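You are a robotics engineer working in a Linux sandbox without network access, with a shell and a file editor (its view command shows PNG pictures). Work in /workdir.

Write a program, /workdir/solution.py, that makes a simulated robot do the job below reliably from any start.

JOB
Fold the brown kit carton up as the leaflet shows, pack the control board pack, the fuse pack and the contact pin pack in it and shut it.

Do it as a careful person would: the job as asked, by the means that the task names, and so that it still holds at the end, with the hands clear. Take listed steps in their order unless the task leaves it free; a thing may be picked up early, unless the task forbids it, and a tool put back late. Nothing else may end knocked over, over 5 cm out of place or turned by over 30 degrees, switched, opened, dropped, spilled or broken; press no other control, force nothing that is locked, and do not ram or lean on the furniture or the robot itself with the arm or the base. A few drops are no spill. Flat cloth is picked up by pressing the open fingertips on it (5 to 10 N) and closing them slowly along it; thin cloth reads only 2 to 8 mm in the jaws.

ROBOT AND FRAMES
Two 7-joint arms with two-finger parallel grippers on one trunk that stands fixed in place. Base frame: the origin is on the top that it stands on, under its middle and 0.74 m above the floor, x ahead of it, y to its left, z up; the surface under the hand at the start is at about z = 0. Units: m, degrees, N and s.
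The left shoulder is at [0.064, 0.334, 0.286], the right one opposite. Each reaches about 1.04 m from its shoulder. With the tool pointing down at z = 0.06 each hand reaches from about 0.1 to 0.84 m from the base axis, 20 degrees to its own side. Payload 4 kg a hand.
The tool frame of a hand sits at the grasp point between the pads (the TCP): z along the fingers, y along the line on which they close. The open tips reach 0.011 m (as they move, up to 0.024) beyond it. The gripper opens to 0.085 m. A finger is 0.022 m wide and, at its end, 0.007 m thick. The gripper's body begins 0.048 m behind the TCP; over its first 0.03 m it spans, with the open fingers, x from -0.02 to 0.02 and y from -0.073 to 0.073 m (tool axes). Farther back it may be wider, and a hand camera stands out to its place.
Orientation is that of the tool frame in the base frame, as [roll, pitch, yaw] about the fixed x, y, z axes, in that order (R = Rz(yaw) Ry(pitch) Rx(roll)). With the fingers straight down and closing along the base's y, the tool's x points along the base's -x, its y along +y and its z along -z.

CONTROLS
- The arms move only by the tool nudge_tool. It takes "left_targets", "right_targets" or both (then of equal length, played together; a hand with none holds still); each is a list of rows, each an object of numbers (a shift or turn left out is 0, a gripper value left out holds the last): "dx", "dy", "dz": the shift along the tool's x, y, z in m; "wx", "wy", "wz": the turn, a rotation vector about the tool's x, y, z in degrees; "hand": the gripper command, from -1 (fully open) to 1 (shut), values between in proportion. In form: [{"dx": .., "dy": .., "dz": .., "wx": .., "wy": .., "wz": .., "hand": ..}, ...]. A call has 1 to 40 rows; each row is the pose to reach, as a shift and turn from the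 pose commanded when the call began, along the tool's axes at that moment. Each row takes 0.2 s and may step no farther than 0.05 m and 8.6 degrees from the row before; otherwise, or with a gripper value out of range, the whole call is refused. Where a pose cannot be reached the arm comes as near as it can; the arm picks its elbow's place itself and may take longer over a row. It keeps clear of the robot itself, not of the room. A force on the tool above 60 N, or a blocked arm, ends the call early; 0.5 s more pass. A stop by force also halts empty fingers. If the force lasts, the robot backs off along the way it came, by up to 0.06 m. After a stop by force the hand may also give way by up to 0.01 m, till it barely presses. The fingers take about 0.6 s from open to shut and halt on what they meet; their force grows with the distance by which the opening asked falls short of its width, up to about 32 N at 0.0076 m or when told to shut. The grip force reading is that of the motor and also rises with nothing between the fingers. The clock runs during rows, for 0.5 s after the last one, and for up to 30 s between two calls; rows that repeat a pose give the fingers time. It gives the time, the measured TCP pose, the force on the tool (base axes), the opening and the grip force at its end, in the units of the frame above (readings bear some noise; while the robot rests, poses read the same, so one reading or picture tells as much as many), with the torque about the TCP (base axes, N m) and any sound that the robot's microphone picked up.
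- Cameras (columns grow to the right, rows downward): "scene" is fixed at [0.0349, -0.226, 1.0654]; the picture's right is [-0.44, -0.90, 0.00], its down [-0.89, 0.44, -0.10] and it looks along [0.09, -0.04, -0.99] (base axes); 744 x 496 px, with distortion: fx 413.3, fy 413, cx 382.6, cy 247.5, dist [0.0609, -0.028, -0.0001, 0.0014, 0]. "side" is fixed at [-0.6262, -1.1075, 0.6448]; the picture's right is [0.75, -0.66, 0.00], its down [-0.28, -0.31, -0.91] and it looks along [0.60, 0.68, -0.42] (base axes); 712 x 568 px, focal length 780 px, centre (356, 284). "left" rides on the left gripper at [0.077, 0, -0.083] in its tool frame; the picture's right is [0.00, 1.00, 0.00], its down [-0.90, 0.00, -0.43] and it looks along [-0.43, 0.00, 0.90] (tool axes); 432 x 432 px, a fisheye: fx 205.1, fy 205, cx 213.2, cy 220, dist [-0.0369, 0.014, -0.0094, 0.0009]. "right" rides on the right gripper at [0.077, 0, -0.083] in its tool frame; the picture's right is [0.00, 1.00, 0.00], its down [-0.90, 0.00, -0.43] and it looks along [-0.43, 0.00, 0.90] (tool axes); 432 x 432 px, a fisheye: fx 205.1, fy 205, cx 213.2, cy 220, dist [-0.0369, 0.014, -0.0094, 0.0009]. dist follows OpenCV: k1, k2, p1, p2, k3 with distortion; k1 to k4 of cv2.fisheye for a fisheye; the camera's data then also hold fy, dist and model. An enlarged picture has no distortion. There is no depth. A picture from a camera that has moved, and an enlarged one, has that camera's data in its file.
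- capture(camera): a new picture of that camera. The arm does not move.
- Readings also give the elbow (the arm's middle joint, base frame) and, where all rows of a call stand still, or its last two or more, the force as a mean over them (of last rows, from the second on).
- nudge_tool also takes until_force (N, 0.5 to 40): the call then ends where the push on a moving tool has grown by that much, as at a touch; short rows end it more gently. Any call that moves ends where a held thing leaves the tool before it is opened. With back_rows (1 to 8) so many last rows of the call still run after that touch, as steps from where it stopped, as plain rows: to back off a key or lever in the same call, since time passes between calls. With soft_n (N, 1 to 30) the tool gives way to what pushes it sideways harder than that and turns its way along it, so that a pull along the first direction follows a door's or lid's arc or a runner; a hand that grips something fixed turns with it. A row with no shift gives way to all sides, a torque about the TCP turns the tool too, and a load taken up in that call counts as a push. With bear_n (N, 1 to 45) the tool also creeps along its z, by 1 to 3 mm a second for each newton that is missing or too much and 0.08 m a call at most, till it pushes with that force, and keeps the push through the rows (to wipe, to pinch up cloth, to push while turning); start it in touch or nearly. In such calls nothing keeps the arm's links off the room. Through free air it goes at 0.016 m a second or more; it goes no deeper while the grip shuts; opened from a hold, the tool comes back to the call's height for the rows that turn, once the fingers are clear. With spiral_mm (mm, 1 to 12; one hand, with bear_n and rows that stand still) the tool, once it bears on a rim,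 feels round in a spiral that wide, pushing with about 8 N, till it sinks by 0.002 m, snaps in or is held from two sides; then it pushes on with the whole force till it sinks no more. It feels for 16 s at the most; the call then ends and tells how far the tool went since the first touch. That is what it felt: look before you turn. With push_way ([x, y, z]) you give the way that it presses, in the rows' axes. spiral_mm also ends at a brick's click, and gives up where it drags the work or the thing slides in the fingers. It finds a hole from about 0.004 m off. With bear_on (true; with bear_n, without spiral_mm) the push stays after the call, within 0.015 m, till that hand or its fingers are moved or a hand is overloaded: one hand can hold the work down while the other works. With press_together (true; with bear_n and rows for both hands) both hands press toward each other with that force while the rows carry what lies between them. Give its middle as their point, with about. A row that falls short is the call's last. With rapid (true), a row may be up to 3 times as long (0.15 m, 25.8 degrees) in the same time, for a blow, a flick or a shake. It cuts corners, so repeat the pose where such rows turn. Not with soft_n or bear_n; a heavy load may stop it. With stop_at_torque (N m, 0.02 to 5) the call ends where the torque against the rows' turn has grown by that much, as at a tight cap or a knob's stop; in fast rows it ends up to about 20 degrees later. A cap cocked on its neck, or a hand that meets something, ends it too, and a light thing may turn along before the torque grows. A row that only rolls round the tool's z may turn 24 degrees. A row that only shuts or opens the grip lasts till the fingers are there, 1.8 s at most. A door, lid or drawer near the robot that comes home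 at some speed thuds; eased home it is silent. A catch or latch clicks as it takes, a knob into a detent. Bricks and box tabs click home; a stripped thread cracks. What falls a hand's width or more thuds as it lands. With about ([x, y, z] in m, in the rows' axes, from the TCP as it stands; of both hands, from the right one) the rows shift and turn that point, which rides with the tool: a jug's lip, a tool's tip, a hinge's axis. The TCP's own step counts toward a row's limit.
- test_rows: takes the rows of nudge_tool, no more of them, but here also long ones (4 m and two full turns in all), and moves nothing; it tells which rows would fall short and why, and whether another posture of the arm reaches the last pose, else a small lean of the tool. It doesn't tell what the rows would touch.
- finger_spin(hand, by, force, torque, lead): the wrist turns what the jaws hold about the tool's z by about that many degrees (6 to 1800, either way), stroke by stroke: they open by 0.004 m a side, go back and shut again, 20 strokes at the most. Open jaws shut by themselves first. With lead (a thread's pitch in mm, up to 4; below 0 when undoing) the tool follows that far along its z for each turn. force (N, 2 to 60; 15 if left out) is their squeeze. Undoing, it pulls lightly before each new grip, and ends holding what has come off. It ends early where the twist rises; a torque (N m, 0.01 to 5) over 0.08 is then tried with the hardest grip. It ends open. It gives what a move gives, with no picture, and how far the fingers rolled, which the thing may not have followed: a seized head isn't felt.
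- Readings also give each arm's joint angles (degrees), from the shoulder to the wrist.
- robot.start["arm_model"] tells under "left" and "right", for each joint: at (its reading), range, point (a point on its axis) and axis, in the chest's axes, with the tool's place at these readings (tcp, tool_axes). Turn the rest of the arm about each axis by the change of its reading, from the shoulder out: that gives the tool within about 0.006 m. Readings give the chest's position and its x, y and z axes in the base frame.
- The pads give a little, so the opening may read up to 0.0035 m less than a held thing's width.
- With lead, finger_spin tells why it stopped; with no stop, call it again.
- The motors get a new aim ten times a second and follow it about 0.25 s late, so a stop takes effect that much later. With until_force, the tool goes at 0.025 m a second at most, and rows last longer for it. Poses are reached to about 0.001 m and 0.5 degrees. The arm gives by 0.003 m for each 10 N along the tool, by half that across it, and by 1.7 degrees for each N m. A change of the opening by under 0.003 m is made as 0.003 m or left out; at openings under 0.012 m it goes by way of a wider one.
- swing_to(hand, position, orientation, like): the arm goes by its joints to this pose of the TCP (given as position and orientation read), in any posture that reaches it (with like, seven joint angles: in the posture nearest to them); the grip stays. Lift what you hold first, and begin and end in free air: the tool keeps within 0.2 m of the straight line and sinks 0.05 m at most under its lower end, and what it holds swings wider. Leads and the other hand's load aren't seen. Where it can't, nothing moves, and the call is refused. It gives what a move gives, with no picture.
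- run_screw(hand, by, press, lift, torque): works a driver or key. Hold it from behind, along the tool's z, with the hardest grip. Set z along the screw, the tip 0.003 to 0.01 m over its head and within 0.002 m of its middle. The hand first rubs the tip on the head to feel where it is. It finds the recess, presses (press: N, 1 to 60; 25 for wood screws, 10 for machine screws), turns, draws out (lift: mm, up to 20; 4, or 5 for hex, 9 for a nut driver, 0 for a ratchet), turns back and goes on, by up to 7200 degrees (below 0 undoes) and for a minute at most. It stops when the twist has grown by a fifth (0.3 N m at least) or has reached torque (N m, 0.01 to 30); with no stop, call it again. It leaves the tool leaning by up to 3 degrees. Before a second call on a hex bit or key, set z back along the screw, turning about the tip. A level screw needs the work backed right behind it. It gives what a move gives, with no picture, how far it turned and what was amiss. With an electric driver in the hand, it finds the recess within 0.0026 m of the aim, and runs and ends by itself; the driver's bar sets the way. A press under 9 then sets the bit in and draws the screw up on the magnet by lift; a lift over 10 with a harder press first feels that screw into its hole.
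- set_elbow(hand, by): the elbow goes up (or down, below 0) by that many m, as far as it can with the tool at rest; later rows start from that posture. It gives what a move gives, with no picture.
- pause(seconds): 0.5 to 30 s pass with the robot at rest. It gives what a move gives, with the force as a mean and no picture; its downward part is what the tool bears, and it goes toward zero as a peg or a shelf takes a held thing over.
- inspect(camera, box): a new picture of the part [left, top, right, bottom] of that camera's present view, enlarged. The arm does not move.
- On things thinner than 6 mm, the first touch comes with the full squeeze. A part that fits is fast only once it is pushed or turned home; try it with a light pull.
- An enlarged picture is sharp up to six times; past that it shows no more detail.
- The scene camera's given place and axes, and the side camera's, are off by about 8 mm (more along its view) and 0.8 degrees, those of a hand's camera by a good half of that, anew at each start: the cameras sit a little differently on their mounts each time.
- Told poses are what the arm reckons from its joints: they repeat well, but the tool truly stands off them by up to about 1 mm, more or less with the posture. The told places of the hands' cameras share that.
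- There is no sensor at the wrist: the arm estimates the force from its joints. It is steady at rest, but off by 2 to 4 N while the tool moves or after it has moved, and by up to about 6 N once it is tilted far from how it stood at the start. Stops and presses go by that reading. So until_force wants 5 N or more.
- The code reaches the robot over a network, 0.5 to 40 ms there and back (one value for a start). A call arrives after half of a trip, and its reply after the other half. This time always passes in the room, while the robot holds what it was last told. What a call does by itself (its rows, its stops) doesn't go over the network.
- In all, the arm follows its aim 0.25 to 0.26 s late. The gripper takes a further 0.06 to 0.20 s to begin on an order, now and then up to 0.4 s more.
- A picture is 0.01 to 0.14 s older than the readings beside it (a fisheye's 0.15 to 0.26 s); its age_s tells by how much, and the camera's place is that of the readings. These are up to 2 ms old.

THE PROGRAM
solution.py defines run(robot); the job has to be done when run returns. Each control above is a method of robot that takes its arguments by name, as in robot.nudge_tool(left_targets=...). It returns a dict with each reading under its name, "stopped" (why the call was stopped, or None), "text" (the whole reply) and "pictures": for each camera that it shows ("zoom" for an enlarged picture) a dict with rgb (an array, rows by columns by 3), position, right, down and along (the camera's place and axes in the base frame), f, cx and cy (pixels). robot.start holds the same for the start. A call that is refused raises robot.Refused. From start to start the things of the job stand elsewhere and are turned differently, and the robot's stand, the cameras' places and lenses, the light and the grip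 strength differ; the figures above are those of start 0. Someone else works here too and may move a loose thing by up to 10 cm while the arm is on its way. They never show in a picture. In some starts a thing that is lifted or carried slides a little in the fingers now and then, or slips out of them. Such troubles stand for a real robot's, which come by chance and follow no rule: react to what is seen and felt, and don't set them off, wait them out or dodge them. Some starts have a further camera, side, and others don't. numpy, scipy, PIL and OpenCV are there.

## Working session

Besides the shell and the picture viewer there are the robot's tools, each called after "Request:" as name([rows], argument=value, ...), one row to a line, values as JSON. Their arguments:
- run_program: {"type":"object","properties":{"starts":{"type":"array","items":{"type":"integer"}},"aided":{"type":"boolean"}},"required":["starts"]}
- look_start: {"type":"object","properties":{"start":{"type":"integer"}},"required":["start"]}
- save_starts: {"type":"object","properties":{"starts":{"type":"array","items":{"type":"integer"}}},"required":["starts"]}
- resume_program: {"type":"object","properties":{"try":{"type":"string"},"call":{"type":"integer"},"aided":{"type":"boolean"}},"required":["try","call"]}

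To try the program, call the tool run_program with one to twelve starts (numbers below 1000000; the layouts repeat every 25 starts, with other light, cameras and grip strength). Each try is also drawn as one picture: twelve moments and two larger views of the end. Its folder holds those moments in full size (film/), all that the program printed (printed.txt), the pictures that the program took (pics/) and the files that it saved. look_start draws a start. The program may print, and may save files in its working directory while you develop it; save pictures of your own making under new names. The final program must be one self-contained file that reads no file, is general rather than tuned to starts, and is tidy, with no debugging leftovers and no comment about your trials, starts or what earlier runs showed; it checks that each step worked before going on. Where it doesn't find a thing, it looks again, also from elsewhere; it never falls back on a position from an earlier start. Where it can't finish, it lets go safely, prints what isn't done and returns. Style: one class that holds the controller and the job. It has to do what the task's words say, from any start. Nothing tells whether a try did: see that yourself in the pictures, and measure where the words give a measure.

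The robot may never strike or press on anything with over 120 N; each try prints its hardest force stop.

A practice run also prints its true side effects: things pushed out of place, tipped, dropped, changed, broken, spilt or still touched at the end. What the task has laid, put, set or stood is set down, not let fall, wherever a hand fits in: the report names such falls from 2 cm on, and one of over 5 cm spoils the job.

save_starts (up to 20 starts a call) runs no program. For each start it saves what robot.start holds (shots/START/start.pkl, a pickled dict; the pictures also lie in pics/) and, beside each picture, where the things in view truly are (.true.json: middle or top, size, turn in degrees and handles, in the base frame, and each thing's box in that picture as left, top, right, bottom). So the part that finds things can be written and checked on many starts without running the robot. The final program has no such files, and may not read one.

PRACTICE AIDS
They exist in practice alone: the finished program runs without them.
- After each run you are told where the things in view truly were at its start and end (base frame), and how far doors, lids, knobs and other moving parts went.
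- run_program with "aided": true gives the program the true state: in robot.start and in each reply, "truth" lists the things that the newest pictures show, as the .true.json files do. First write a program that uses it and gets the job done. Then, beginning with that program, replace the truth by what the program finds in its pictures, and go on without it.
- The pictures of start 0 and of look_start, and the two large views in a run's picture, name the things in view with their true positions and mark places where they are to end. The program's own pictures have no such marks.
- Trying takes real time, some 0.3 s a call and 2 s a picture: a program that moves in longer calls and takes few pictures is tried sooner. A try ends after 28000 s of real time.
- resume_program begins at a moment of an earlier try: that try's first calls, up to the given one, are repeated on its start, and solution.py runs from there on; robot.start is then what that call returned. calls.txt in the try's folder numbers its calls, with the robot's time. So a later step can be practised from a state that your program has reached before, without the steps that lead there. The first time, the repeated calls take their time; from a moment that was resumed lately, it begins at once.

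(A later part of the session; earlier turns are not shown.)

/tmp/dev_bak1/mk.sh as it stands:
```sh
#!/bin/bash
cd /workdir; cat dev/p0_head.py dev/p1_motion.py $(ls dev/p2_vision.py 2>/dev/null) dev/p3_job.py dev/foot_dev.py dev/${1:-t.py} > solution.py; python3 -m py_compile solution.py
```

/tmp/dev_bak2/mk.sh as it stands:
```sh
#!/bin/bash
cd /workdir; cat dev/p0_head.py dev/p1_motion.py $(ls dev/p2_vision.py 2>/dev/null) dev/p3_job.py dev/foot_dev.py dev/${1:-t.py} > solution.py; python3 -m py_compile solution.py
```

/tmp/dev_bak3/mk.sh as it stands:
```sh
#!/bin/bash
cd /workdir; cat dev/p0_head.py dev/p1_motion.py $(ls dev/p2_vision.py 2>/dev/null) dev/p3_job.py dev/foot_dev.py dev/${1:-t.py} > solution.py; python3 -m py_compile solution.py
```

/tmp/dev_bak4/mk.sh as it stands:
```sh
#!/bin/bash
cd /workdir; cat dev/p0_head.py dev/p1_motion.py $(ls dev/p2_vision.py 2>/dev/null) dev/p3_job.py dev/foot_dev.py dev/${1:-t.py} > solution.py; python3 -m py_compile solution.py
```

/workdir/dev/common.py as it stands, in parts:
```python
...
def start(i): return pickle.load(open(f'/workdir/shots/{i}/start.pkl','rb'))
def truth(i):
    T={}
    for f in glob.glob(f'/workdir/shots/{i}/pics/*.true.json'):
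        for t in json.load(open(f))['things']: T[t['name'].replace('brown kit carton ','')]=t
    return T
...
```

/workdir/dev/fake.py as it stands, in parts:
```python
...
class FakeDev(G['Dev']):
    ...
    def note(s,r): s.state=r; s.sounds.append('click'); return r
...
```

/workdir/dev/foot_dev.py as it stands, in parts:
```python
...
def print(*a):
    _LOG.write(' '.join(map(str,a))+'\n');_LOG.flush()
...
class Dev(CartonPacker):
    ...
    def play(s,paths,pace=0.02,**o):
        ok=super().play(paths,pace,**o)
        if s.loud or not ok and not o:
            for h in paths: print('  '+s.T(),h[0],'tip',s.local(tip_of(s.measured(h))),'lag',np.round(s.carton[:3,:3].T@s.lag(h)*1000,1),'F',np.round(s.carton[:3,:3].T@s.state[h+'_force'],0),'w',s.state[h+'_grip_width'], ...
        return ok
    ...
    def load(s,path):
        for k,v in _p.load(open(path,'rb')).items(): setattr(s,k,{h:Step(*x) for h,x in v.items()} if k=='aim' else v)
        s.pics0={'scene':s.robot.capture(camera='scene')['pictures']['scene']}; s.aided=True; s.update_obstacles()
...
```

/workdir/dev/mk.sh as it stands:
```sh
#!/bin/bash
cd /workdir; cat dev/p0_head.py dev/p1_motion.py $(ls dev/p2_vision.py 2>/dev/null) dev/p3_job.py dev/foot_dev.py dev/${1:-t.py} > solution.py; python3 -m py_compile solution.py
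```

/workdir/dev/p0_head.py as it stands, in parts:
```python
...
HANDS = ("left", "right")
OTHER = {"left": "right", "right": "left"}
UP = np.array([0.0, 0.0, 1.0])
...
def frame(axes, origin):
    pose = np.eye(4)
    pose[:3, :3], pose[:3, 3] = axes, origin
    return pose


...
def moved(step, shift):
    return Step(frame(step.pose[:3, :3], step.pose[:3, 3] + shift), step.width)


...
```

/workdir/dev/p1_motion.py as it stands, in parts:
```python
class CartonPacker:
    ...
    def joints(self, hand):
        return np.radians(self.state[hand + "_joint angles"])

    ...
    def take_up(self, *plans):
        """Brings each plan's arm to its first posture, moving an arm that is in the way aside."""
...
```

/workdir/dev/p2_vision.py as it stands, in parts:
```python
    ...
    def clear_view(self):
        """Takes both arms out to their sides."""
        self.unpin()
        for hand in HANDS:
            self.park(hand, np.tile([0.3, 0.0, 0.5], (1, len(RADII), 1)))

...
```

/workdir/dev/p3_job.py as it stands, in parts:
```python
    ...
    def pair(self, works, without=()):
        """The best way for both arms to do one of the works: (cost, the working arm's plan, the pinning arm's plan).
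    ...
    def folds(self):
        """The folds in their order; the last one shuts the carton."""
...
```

```bash
cd /workdir/dev; cat foot_dev.py; cat fake.py; cat logs.sh; cat tt.py
```

```text
import time as _t
from PIL import Image
np.set_printoptions(precision=4,suppress=True,linewidth=200)
_LOG=open('log.txt','w')
def print(*a):
    _LOG.write(' '.join(map(str,a))+'\n');_LOG.flush()
class Spy:
    def __init__(s,r): s.r=r;s.start=r.start;s.Refused=r.Refused;s.truth={};s.n=0;s.take(r.start);s.verbose=False
    def take(s,r):
        s.fresh={t['name'].replace('brown kit carton ',''):t for t in r.get('truth') or []}; s.truth.update(s.fresh)
    def __getattr__(s,k):
        def f(**a):
            try: r=getattr(s.r,k)(**a)
            except s.Refused as e:
                print('  REFUSED',k,a.get('hand'),str(e)[:160]); raise
            s.n+=1; s.take(r)
            ex=[l for l in r['text'].split('\n') if not l.startswith(('time','left_','right_','chest','left joints','right joints')) and 'of its own' not in l]
            ex=[e for e in ex if e and e!='taken' and 'stops so far' not in e and 'as much as was asked' not in e]
            if ex: print('  #%d'%s.n,k,[e[:200] for e in ex])
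            return r
        return f
class Dev(CartonPacker):
    loud=False; rescue=True; watch=None; show=()
    def __init__(s,robot):
        super().__init__(Spy(robot)); s.pics0=robot.start['pictures']; s.records=[]; s.aided=bool(robot.start.get('truth')); s.c0=_t.process_time()
    def T(s): return '#%d t%.0f c%.0f'%(s.robot.n,s.state['time'],_t.process_time()-s.c0)
    def local(s,p): return np.round(apply(np.linalg.inv(s.carton),p)*1000+(0,0,1.5),1)
    def play(s,paths,pace=0.02,**o):
        ok=super().play(paths,pace,**o)
        if s.loud or not ok and not o:
            for h in paths: print('  '+s.T(),h[0],'tip',s.local(tip_of(s.measured(h))),'lag',np.round(s.carton[:3,:3].T@s.lag(h)*1000,1),'F',np.round(s.carton[:3,:3].T@s.state[h+'_force'],0),'w',s.state[h+'_grip_width'],'' if ok else 'SHORT')
        return ok
    def names(s,side):
        far='right' if side>0 else 'left'; near='left' if side>0 else 'right'
        m={'front':'front wall','rim':'wall top','inner':'inner wall','back':'back wall','lid':'lid','flap':'lid flap'}
        for e,t in(('far',far),('near',near)):
            m.update({e+' side':t+' side',e+' front ear':t+' front ear',e+' back ear':t+' back ear',e+' wing':t+' lid wing'})
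        return m
    def look(s,*cams):
        out=[]
        for c in cams:
            v=super().look(c)[0]; s.seen.update(s.robot.fresh); out.append(v)
            s.shots.append(dict(n=s.robot.n,camera=c,joints={h:s.state[h+'_joint angles'] for h in HANDS},widths={h:s.aim[h].width for h in HANDS}))
        return out
    seen={}; shots=[]
    def true_state(s):
        seen=s.seen; T=seen.get('brown kit carton')
        if not T: return None,{}
        a=np.radians(T['yaw']); side=1 if np.cos(a)>0 else -1; c=np.array(T['centre'][:2]); src=[(0,0)];dst=[c]
        for n,p in(('front wall',(0,-.0767)),('back wall',(0,.0767)),('right side',(.0916,0)),('left side',(-.0916,0))):
            if n in seen: src.append(p);dst.append(seen[n]['pivot'][:2])
        def res(x):
            R=np.array([[np.cos(x[2]),-np.sin(x[2])],[np.sin(x[2]),np.cos(x[2])]])
            return np.r_[(np.array(src)@R.T+x[:2]-dst).ravel(),0.1*(x[2]-a)]
        x=least_squares(res,[*c,a]).x; a=x[2]
        return frame(np.column_stack([side*np.array([np.cos(a),np.sin(a),0]),(-np.sin(a),np.cos(a),0),UP]),(*x[:2],CARD/2)),{k:seen[n]['now'] for k,n in s.names(side).items() if n in seen}
    def report(s,what,folded=(),failed=False):
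        pose,ang=s.true_state()
        if pose is None: print(s.T(),what,s.carton[:2,3],{k:round(s.angles[k]) for k in folded}); return
        e=np.round((s.carton-pose)[:2,3]*1000,1); y=turn_between(pose,s.carton)
        off={k:(round(s.angles[k]),round(v)) for k,v in ang.items() if k in folded or abs(s.angles[k]-v)>(14 if 'ear' in k or k in('rim','inner') else 5)}
        bad=failed or apart(pose,s.carton)>0.004 or any(abs(a-b)>20 for k,(a,b) in off.items() if k not in('rim','inner'))
        if bad or off or apart(pose,s.carton)>0.0025 or what!='track': print(s.T(),'BADVISION' if bad else '',what,pose[:2,3].round(3),'%.0f'%np.degrees(pose[1,0]),'err',e,'%.1f'%y,off or '','shots%d'%len(s.shots) if len(s.shots)>2 else '')
        if bad and s.rescue: s.carton=pose; s.angles={**s.angles,**ang}; s.update_obstacles()
        return pose,ang
    def track(s,cameras=HANDS,folded=()):
        s.seen={}; s.shots=[]; rec=dict(n=s.robot.n,carton=s.carton,angles=s.angles,folded=list(folded),errors=dict(s.camera_errors),casts=dict(s.casts),shots=s.shots); failed=False; old=s.carton
        try: super().track(cameras,folded)
        except Stuck as e:
            print(s.T(),'TRACK FAILED',e); failed=True
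            if not(s.aided and s.rescue): raise
        finally:
            rec['got']=(s.carton,s.angles); rec['truth']=s.true_state(); s.records.append(rec); _p.dump(s.records,open('records.pkl','wb'))
        s.report('moved%.0f'%(1000*apart(old,s.carton)) if apart(old,s.carton)>0.005 else 'track',folded,failed)
    def survey(s):
        try: super().survey()
        except Stuck as e:
            print('SURVEY FAILED',e); raise
        s.report('survey'); len(s.packs)<3 and print('packs',list(s.packs))
        _p.dump({k:getattr(s,k) for k in('bare','inland','open','clutter','leaflet','packs','carton','camera_errors')},open('map.pkl','wb'))
    def find_pack(s,name,views):
        ok=super().find_pack(name,views); t=s.robot.truth.get(name)
        if ok and t and len(views)==1:
            e=(s.packs[name][:2,3]-t['centre'][:2])*1000; y=(turn_between(np.eye(4),s.packs[name])-t['yaw']+90)%180-90
            if np.abs(e).max()>2.5 or abs(y)>2: print('  pack err',name.split()[-2],views[0].camera,e.round(1),'%.1f'%y)
        if not ok: print(s.T(),'pack not seen',name.split()[-2],[v.camera for v in views][:3])
        return ok
    def zoom(s,cam,p,half=0.16):
        c=s.pics0.get(cam) or s.pics0['scene']; cam=cam if cam in s.pics0 else 'scene'
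        q=(np.array(p)-c['position'])@np.array([c['right'],c['down'],c['along']]).T
        u,v,w=c['cx']+c['f']*q[0]/q[2],c['cy']+c['f']*q[1]/q[2],c['f']*half/q[2]; H,W=c['rgb'].shape[:2]
        s.robot.inspect(camera=cam,box=[int(max(0,u-w)),int(max(0,v-.75*w)),int(min(W-1,u+w)),int(min(H-1,v+.75*w))])
    def stage(s,plan,pin):
        z=lambda st:' '.join('%.1f'%v for v in s.carton[:3,:2].T@st.pose[:3,2])+' '+'uv'[int(abs(s.lengthwise@st.pose[:3,1])>.7)]
        print(s.T(),'==',s.now,plan.move.hand[0],z(plan.move.steps[0]),'c%.1f'%plan.cost,*(('pin','%.2f,%.2f'%pin.move.tag[:2],z(pin.move.steps[0]),'c%.1f'%pin.cost) if pin else ()))
        return super().stage(plan,pin)
    def do(s,hand,stroke,shift=0.0):
        w=s.watch and s.watch(s,stroke)
        if not w: return super().do(hand,stroke,shift)
        n,names=w; parts=[stroke.steps[k:k+n] for k in range(0,len(stroke.steps),n)]
        for k,p in enumerate(parts):
            super().do(hand,Stroke(p,stroke.pace,stroke.hold if k==len(parts)-1 else 0),shift)
            s.robot.capture(camera=hand); s.seen=dict(s.robot.fresh); ang=s.true_state()[1]
            print('   w',hand[0],s.local(tip_of(s.measured(hand))),'lag',np.round(s.carton[:3,:3].T@s.lag(hand)*1000,1),'F',np.round(s.carton[:3,:3].T@s.state[hand+'_force'],0),'%.0f'%(1000*s.state[hand+'_grip_width']),[round(ang.get(x,999)) for x in names])
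    def make(s,fold):
        s.now=fold.name; s.works=fold.works.__name__; super().make(fold); s.save()
        if fold.name in('near back ear','rim','lid'): s.zoom('side',s.at(0,0,0.03),0.17)
    def save(s): _p.dump({k:{h:tuple(v) for h,v in s.aim.items()} if k=='aim' else getattr(s,k) for k in STATE},open('state%d.pkl'%s.robot.n,'wb'))
    def load(s,path):
        for k,v in _p.load(open(path,'rb')).items(): setattr(s,k,{h:Step(*x) for h,x in v.items()} if k=='aim' else v)
        s.pics0={'scene':s.robot.capture(camera='scene')['pictures']['scene']}; s.aided=True; s.update_obstacles()
    def hands_off(s):
        e=_s.exc_info()[1]
        if e: print(s.T(),'TROUBLE',e)
        super().hands_off()
    def station_for(s,fold):
        p=super().station_for(fold); print(s.T(),'station',fold.name,p[:2,3].round(3),'%.0f'%np.degrees(p[1,0]),'here' if p is s.carton else ''); return p
    def set_aside(s,name,swept):
        super().set_aside(name,swept); print(s.T(),'aside',name.split()[-2],s.packs[name][:2,3].round(2))
    def pack(s,name):
        super().pack(name); print(s.T(),'packed',name.split()[-2],(s.packed[name][:2,3]*1000).round(0)); s.save()
STATE=('aim','pinning','carrying','carton','planned','angles','leaflet','clutter','packs','packed','casts','camera_errors','bare','inland','open')
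import pickle as _p, sys as _s
def run(robot):
    d=Dev(robot)
    try: trial(d)
    except Stuck as e: print('STUCK',e)
    except Exception:
        import traceback; print(traceback.format_exc())
    print(d.T(),'END')
# offline stand-in: kinematics only, for checking the planner
import sys,os; sys.path.insert(0,'/workdir/dev'); os.chdir('/tmp')
from common import *
src=open('/workdir/solution.py').read(); G={}; exec(compile(src,'solution.py','exec'),G); globals().update({k:v for k,v in G.items() if k not in('print','project','run')})
import builtins; G['print']=builtins.print
class Fake:
    class Refused(Exception): pass
    def __init__(s,i):
        s.start=start(i); s.T=truth(i); s.start['truth']=s.tr(); s.k=CartonPacker(s); s.q={h:s.k.joints(h) for h in HANDS}; s.cmd={h:s.k.aim[h].pose for h in HANDS}; s.w={h:.085 for h in HANDS}; s.t=0
    def tr(s): return [dict(t) for t in s.T.values()]
    def reply(s,text=''):
        r=dict(stopped=None,text=text,time=s.t,truth=s.tr(),pictures=s.start['pictures'])
        for h in HANDS:
            T=s.cmd[h].copy(); low=tip_of(Step(T,s.w[h]))[2]+tip_corner(T[:3,:3],-UP)[2]
            if low<-0.004: T[2,3]+=0.003-low
            r.update({h+'_position':T[:3,3].tolist(),h+'_orientation':Rotation.from_matrix(T[:3,:3]).as_euler('xyz',degrees=True).tolist(),h+'_force':[0,0,0],h+'_grip_width':s.w[h],h+'_joint angles':np.degrees(s.q[h]).round(1).tolist()})
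        return r
    def nudge_tool(s,**a):
        text=''
        for h in HANDS:
            C=s.cmd[h]
            for r in a.get(h+'_targets',[]):
                T=C@frame(Rotation.from_rotvec([r['wx'],r['wy'],r['wz']],degrees=True).as_matrix(),[r['dx'],r['dy'],r['dz']])
                q,m=s.k.inverse(h,s.q[h][None],T[None],4); s.q[h]=q[0]; s.cmd[h]=T; s.w[h]=(1-r['hand'])/2*WIDE
                if m[0]>0.003: text='out of reach'; break
        s.t+=0.5+0.2*max(len(a.get(h+'_targets',[])) for h in HANDS)
        return s.reply(text)
    def swing_to(s,hand,position,orientation,like):
        s.t+=0.7+np.abs(np.radians(like)-s.q[hand]).max(); s.q[hand]=np.radians(like); s.cmd[hand]=s.k.forward(hand,s.q[hand])[0]; return s.reply()
    def capture(s,**a): return s.reply()
    inspect=pause=capture
class FakeDev(G['Dev']):
    def lag(s,h):
        f=sys._getframe(1); n=f.f_code.co_name; L=f.f_locals
        return (L['depth']*UP*.9 if 'early' in L else .006*UP) if n=='pin' else L['wanted']*L['out'] if n=='lift' else .003*UP if n=='drag' else np.zeros(3)
    def measured(s,h):
        m=super().measured(h); f=sys._getframe(1)
        return Step(m.pose,m.width+.008) if f.f_code.co_name in('pick','holds') else m
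    def note(s,r): s.state=r; s.sounds.append('click'); return r
    def zoom(s,*a): pass
    def save(s): pass
    def look(s,*c): return []
    def track(s,*a,**k): s.update_obstacles()
    def find_pack(s,n,v): return True
    def survey(s):
        T=s.robot.r.T; s.seen=T; s.carton,_=s.true_state(); s.clear_view()
        def put(t): return on_table(*t['centre'][:2],t['yaw'])
        i=s.robot.r.i
        for j in range(i%25,200,25):
            if os.path.exists('/workdir/shots/%d'%j): T={**truth(j),**T}
        s.packs={n:put(T[n]) for n in PACKS if n in T}
        V=[s.view_of('scene',s.robot.start['pictures']['scene'])]; s.find_leaflet(V); s.map_table(V)
        cl=[np.zeros((0,3))]; away=np.ones(MAP.shape[:2],bool)
        for n,t in T.items():
            if 'size' not in t or 'carton' in n or n=='inside' or n in PACKS: continue
            x,y,z=t['size']; P=apply(put(t),fill(rectangle(x,y,0.02),0.005)); away[cells(P)]=False
            if n=='leaflet': x/=2;y/=2; s.leaflet=apply(put(t),fill(np.array([(-x,-y,0),(x,-y,0),(x,-y+.135,z),(-x,-y+.135,z)]),0.015))
            else: cl.append(P[::4])
        for x,y in((0,0),(.064,.334),(.064,-.334)): away[np.linalg.norm(MAP[...,:2]-(x,y),axis=-1)<.06]=False
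        s.clutter=np.concatenate(cl); s.open=distance_in(away); s.update_obstacles()
        print('start',s.carton[:2,3].round(2),'%.0f'%np.degrees(s.carton[1,0]),'side',np.sign(s.lengthwise[1]),{n.split()[-2]:p[:2,3].round(2).tolist() for n,p in s.packs.items()})
    def stage(s,plan,pin):
        s.costs=getattr(s,'costs','')+' %s:%.1f'%(''.join(w[0] for w in s.now.split()),plan.cost+(pin.cost if pin else 0))
        if os.environ.get('V'): return super().stage(plan,pin)
        return CartonPacker.stage(s,plan,pin)
    def run(s):
        super().run(); print(getattr(s,'costs',''))
G['Dev']=FakeDev
if __name__=='__main__':
    for i in eval(sys.argv[1]):
        print('-----',i); f=Fake(i); f.i=i; G['run'](f); sys.stdout.flush()
#!/bin/bash
# logs.sh RUN [grep-v pattern]
cd /workdir; for D in runs/$1*; do echo "--- $D"; cat $D/log.txt | grep -v -E "${2:-^$}" | uniq | sed "s/'//g; s/front ear/fe/g; s/back ear/be/g; s/far /f/g; s/near /n/g; s/: / /g; s/  */ /g" | cut -c1-${W:-220}; done
import pickle,sys,glob,numpy as np
for D in sorted(glob.glob('/workdir/runs/'+sys.argv[1]+'*')):
    R=pickle.load(open(D+'/records.pkl','rb')); print(D[-11:]); last={}
    for r in R:
        pose,ang=r['truth']
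        ch={k:round(v) for k,v in ang.items() if abs(v-last.get(k,0))>2.5}
        last.update({k:ang[k] for k in ch})
        if ch: print('  ',r['n'],r['folded'][:1],str(ch).replace("'","").replace('front ear','fe').replace('back ear','be').replace('far ','f').replace('near ','n'))
```

```bash
cd /workdir/dev; cp -r /workdir/dev /tmp/dev_bak5; cat maps.py; cat common.py | head -50; grep -h click ../runs/066*/log.txt; python3 - <<'E'
import sys; sys.path.insert(0,'.')
from common import *
for i in (0,8,10,11,19,20,22,2,15):
    T=truth(i)
    for j in range(i,200,25):
        import os
        if os.path.exists('/workdir/shots/%d'%j): T={**truth(j),**T}
    print(i,[(n[:14],np.round(t['centre'],2).tolist(),np.round(t['size'],2).tolist(),round(t['yaw'])) for n,t in T.items() if 'size' in t and 'carton' not in n and 'pack' not in n and n!='inside'])
E
```

```text
import sys,time; sys.path.insert(0,'/workdir/dev')
from why import *
d=setup(5); d.room=[]; d.packs={}
foot=float(sys.argv[1]); which=sys.argv[2].split(',')
if foot<1: d.room=[fill(np.array([(foot,-.12,0),(foot,.36,0),(foot+.135,.36,.265),(foot+.135,-.12,.265)]),0.015)]
XS=eval(sys.argv[3]); YS=eval(sys.argv[4])
ang={}
for name,work,_,after in d.folds()+[('shut%d'%(u*1000),lambda n,u=u:d.shut_work(u),None,{}) for u in (0,0.04)]:
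    if name in which or which==['all']:
        t=time.time(); print(name,'   y=',YS)
        for x in XS:
            row=[]
            for y in YS:
                d.carton=d.station(x,y); d.angles=dict(ang); c,p,q=d.pair(work(name)); row.append('   .  ' if p is None else '%5.1f%s'%(c,p.move.hand[0]))
            print('  %.2f'%x,''.join(row),flush=True)
        print('  %.1fs each'%((time.time()-t)/len(XS)/len(YS)),flush=True)
    ang.update(after)
import json,pickle,glob,numpy as np,cv2
def start(i): return pickle.load(open(f'/workdir/shots/{i}/start.pkl','rb'))
def truth(i):
    T={}
    for f in glob.glob(f'/workdir/shots/{i}/pics/*.true.json'):
        for t in json.load(open(f))['things']: T[t['name'].replace('brown kit carton ','')]=t
    return T
def load(path):
    c=json.load(open(path+'.json')); c['rgb']=cv2.imread(path+'.png')[:,:,::-1].copy(); return c
def project(c,P):
    P=np.asarray(P,float); R=np.array([c['right'],c['down'],c['along']]); q=(P-np.array(c['position']))@R.T
    z=np.maximum(q[...,2],1e-6); x=q[...,0]/z; y=q[...,1]/z; d=c.get('dist')
    if c.get('model')=='fisheye':
        r=np.hypot(q[...,0],q[...,1]); t=np.arctan2(r,q[...,2]); t2=t*t
        s=t*(1+t2*(d[0]+t2*(d[1]+t2*(d[2]+t2*d[3]))))/np.maximum(r,1e-9); x=q[...,0]*s; y=q[...,1]*s
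    elif d is not None:
        r2=x*x+y*y; k=1+r2*(d[0]+r2*(d[1]+r2*d[4])); x,y=x*k+2*d[2]*x*y+d[3]*(r2+2*x*x),y*k+d[2]*(r2+2*y*y)+2*d[3]*x*y
    return np.stack([c['cx']+c['f']*x,c['cy']+c.get('fy',c['f'])*y],-1)
def ortho(c,x0,x1,y0,y1,res,z=0.0,M=None):
    # picture: up = +x, left = +y
    X,Y=np.meshgrid(np.arange(x1,x0,-res),np.arange(y1,y0,-res),indexing='ij')
    P=np.stack([X,Y,np.full_like(X,z)],-1)
    if M is not None: P=P@M[:3,:3].T+M[:3,3]
    uv=project(c,P).astype(np.float32)
    return cv2.remap(c['rgb'],uv[...,0],uv[...,1],cv2.INTER_CUBIC)
  #309 nudge_tool ['heard: click, click']
#317 t617 c50 TROUBLE the tabs of the front wall do not click into their slots
#348 t668 c60 TROUBLE the tabs of the front wall do not click into their slots
#373 t702 c61 TROUBLE the tabs of the front wall do not click into their slots
#398 t736 c62 TROUBLE the tabs of the front wall do not click into their slots
#423 t770 c64 TROUBLE the tabs of the front wall do not click into their slots
#448 t804 c65 TROUBLE the tabs of the front wall do not click into their slots
Stopped, since the tabs of the front wall do not click into their slots. Not done: folding the rim, folding the flap, folding the near wing, folding the far wing, folding the back, making room to shut the carton, packing the control board pack, packing the fuse pack, packing the contact pin pack, shutting the carton.
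  #289 nudge_tool ['heard: click, click']
  #309 nudge_tool ['heard: click, click']
#317 t582 c59 TROUBLE the tabs of the front wall do not click into their slots
#348 t637 c69 TROUBLE the tabs of the front wall do not click into their slots
#373 t671 c70 TROUBLE the tabs of the front wall do not click into their slots
#398 t705 c71 TROUBLE the tabs of the front wall do not click into their slots
#423 t739 c73 TROUBLE the tabs of the front wall do not click into their slots
#448 t773 c74 TROUBLE the tabs of the front wall do not click into their slots
Stopped, since the tabs of the front wall do not click into their slots. Not done: folding the rim, folding the flap, folding the near wing, folding the far wing, folding the back, making room to shut the carton, packing the control board pack, packing the fuse pack, packing the contact pin pack, shutting the carton.
  #284 nudge_tool ['heard: click, click']
#302 t585 c41 TROUBLE the tabs of the front wall do not click into their slots
#327 t619 c42 TROUBLE the tabs of the front wall do not click into their slots
#358 t672 c50 TROUBLE the tabs of the front wall do not click into their slots
#383 t707 c52 TROUBLE the tabs of the front wall do not click into their slots
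#408 t742 c53 TROUBLE the tabs of the front wall do not click into their slots
Stopped, since the tabs of the front wall do not click into their slots. Not done: folding the rim, folding the flap, folding the near wing, folding the far wing, folding the back, making room to shut the carton, packing the control board pack, packing the fuse pack, packing the contact pin pack, shutting the carton.
0 [('leaflet', [0.39, -0.33, 0.13], [0.42, 0.19, 0.26], -109), ('clipboard', [0.46, 0.23, 0.01], [0.23, 0.32, 0.02], -87), ('tape dispenser', [0.53, -0.73, 0.04], [0.15, 0.06, 0.07], -80)]
8 [('leaflet', [0.39, -0.16, 0.13], [0.42, 0.19, 0.26], -77), ('tape dispenser', [0.53, -0.73, 0.04], [0.15, 0.06, 0.07], -80), ('clipboard', [0.46, 0.23, 0.01], [0.23, 0.32, 0.02], -87)]
10 [('leaflet', [0.33, -0.13, 0.13], [0.42, 0.19, 0.26], -93), ('tape dispenser', [0.43, -0.73, 0.04], [0.15, 0.06, 0.07], -80), ('clipboard', [0.36, 0.23, 0.01], [0.23, 0.32, 0.02], -87)]
11 [('leaflet', [0.38, -0.26, 0.13], [0.42, 0.19, 0.26], -92), ('clipboard', [0.46, 0.23, 0.01], [0.23, 0.32, 0.02], -87)]
19 [('leaflet', [0.4, -0.2, 0.13], [0.42, 0.19, 0.26], -102), ('tape dispenser', [0.53, -0.73, 0.04], [0.15, 0.06, 0.07], -80)]
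20 [('leaflet', [0.35, -0.14, 0.13], [0.42, 0.19, 0.26], -83), ('tape dispenser', [0.48, -0.68, 0.04], [0.15, 0.06, 0.07], -80), ('clipboard', [0.41, 0.28, 0.01], [0.23, 0.32, 0.02], -87)]
22 [('leaflet', [0.4, -0.15, 0.13], [0.42, 0.19, 0.26], -75), ('clipboard', [0.46, 0.23, 0.01], [0.23, 0.32, 0.02], -87), ('tape dispenser', [0.53, -0.73, 0.04], [0.15, 0.06, 0.07], -80)]
2 [('leaflet', [0.43, -0.34, 0.13], [0.42, 0.19, 0.26], -94), ('tape dispenser', [0.53, -0.73, 0.04], [0.15, 0.06, 0.07], -80), ('clipboard', [0.46, 0.23, 0.01], [0.23, 0.32, 0.02], -87)]
15 []
```

```bash
cd /workdir; D=runs/066_start29; ls $D; sed -n 205,216p $D/calls.txt | cut -c1-400; grep -n -E "#(19[0-9]|2[0-3][0-9]) " $D/log.txt | cut -c1-260; grep -h "   w " runs/066_start34/log.txt | head -24
```

```text
calls.txt
film
film.png
log.txt
map.pkl
pics
printed.txt
records.pkl
solution.py
state108.pkl
state128.pkl
state149.pkl
state165.pkl
state204.pkl
state238.pkl
state264.pkl
state280.pkl
state294.pkl
state339.pkl
state364.pkl
state448.pkl
state472.pkl
state87.pkl
205 408.2 s inspect
206 410.4 s nudge_tool
207 412.0 s swing_to
208 413.7 s swing_to
209 415.2 s swing_to
210 416.8 s swing_to
211 421.5 s swing_to
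212 423.4 s swing_to
213 426.0 s swing_to
214 428.7 s swing_to
215 429.4 s swing_to
216 432.6 s swing_to
32:#204 t408 c44  track [0.236 0.078] 1 err [-0.6  0.3] 0.2 {'near back ear': (85, 84)} 
33:#205 t408 c45 == inner r 0.0 -0.1 u c0.5 pin 0.00,0.09 0.5 0.0 v c1.6
41:  #212 swing_to ['stopped (right hand): the force on the tool passed its limit at 66 N (the readings are from after the stop); the commanded pose is now the measured one']
43:#218 t433 c46  moved48 [0.188 0.087] 8 err [0.9 1.1] 0.3  
44:#218 t433 c46 == inner r 0.0 -0.4 u c1.6 pin 0.00,0.15 0.5 0.0 u c1.2
45:#228 t453 c47  track [0.188 0.087] 8 err [-2.   2.3] 0.0  
46:#238 t474 c47  track [0.188 0.084] 8 err [-0.8  2.2] 0.2 {'inner': (44, 44)} 
47:#238 t474 c48 == inner r -0.2 0.0 v c1.5
   w l [   0.  -153.3    9.2] lag [ 0.  -0.3 -0.2] F [0. 0. 0.] 61 [1, 44, 6]
   w l [   0.7 -129.9   28.1] lag [0.6 0.2 0.2] F [ 1. -1. -1.] 61 [1, 44, 6]
   w l [  -0.4 -108.    37. ] lag [-0.4 -0.1  0.4] F [ 0. -3.  1.] 61 [1, 67, 10]
   w l [  -0.  -131.4   22.7] lag [-0.1 -0.5  0.2] F [ 0. -0.  0.] 12 [2, 66, 11]
   w l [   0.  -127.2   21.6] lag [ 0.   3.4 -0.8] F [-0.  5.  1.] 3 [1, 72, 16]
   w l [  -0.4 -124.1   19.7] lag [-0.5  2.8  6. ] F [-4. 10. 14.] 3 [0, 62, 46]
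   w l [  -0.2 -132.4   19.7] lag [-0.1  2.3 -0.3] F [-0.  3.  2.] 3 [0, 50, 27]
   w l [   0.1 -134.7   20.5] lag [0.2 0.3 0.4] F [ 1. -0.  0.] 40 [0, 44, 23]
   w l [  -0.8 -148.7   84.5] lag [-0.7  0.  -0.1] F [ 1.  1. -1.] 40 [0, 44, 23]
```

```bash
cd /workdir; D=runs/066_start29; sed -n 33,43p $D/log.txt | cut -c1-260; grep -c REFUSED runs/066*/log.txt; grep -h REFUSED runs/066*/log.txt | cut -c1-200 | sort | uniq -c | sort -rn | head; ls $D/film; python3 - <<'E'
import pickle,numpy as np
R=pickle.load(open('runs/066_start29/records.pkl','rb'))
for r in R:
    if 195<r['n']<232: print(r['n'],r['shots'][0]['joints'])
E
```

```text
#205 t408 c45 == inner r 0.0 -0.1 u c0.5 pin 0.00,0.09 0.5 0.0 v c1.6
  REFUSED swing_to left it found no way there; nothing moved
  REFUSED swing_to left it found no way there; nothing moved
  REFUSED swing_to left it found no way there; nothing moved
  REFUSED swing_to left it found no way there; nothing moved
  REFUSED swing_to left it found no way there; nothing moved
  REFUSED swing_to left it found no way there; nothing moved
  REFUSED swing_to right it found no way there; nothing moved
  #212 swing_to ['stopped (right hand): the force on the tool passed its limit at 66 N (the readings are from after the stop); the commanded pose is now the measured one']
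  REFUSED swing_to right it found no way there; nothing moved
#218 t433 c46  moved48 [0.188 0.087] 8 err [0.9 1.1] 0.3  
runs/066_start26/log.txt:44
runs/066_start29/log.txt:48
runs/066_start30/log.txt:24
runs/066_start32/log.txt:30
runs/066_start34/log.txt:31
runs/066_start36/log.txt:9
runs/066_start38/log.txt:24
runs/066_start40/log.txt:0
    132   REFUSED swing_to right it found no way there; nothing moved
     78   REFUSED swing_to left it found no way there; nothing moved
00_0s.png
01_34s.png
02_60s.png
03_112s.png
04_160s.png
05_204s.png
06_294s.png
07_368s.png
08_508s.png
09_703s.png
10_782s.png
11_916s.png
196 {'left': [27.6, 34.1, -3.3, 135.3, -15.9, 24.7, -16.2], 'right': [68.2, 20.6, -4.4, 122.0, -14.4, 42.2, 119.5]}
202 {'left': [27.6, 34.1, -3.3, 135.3, -15.9, 24.7, -16.2], 'right': [57.2, 24.1, -3.2, 119.5, -12.9, 43.1, 130.5]}
216 {'left': [99.1, 28.0, 17.0, 124.2, 42.0, 33.6, 58.5], 'right': [64.4, 51.8, -19.6, 64.7, 16.2, 62.2, 7.4]}
221 {'left': [104.2, 34.1, 18.6, 111.8, 29.4, 43.2, -29.3], 'right': [65.0, 40.3, -17.2, 93.9, 5.3, 24.7, -161.9]}
226 {'left': [105.7, 46.5, 20.5, 113.5, 31.4, 31.0, -37.7], 'right': [65.0, 40.4, -17.2, 93.9, 5.3, 24.7, -161.8]}
```

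```bash
cd /workdir/dev; cat > t3.py <<'E'
def trial(d):
    L=[]; sw=CartonPacker.swing
    def swing(s,hand,q):
        q0,o,t=s.joints(hand),s.joints(OTHER[hand]),s.state['time']; n=s.robot.n; c=_t.process_time()
        d.note(d.robot.pause(seconds=0.5)); t=s.state['time']; n=s.robot.n
        ok=sw(s,hand,q); L.append(dict(hand=hand,q0=q0,q1=q,o=o,w=s.aim[hand].width,wo=s.aim[OTHER[hand]].width,ok=ok,ref=s.robot.n==n,dt=s.state['time']-t,got=s.joints(hand),text=s.state['text'])); _p.dump(L,open('swings.pkl','wb'))
        return ok
    Dev.swing=swing
    d.play({hand: [moved(d.aim[hand], 0.05 * UP)] for hand in HANDS}); d.clear_view()
    d.inland=d.inland+1; rng=np.random.default_rng(int(abs(d.robot.start['left_position'][0])*1e4)%1000+int(d.robot.start['pictures']['scene']['rgb'].sum())%1000)
    side=rng.choice([1,-1]); d.carton=frame(np.diag([1,side,1]),(rng.uniform(.19,.24),side*rng.uniform(-.11,0),0.06))
    for f in d.folds():
        c,plan,pin=d.pair(f.works(f.name))
        if plan:
            try: d.take_up(pin,plan)
            except Stuck as e: print(f.name,e)
        d.angles={**d.angles,**f.after}
    print(d.robot.start['arm_model']['left']['range'])
E
./mk.sh t3.py; echo ok
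```

```text
ok
```

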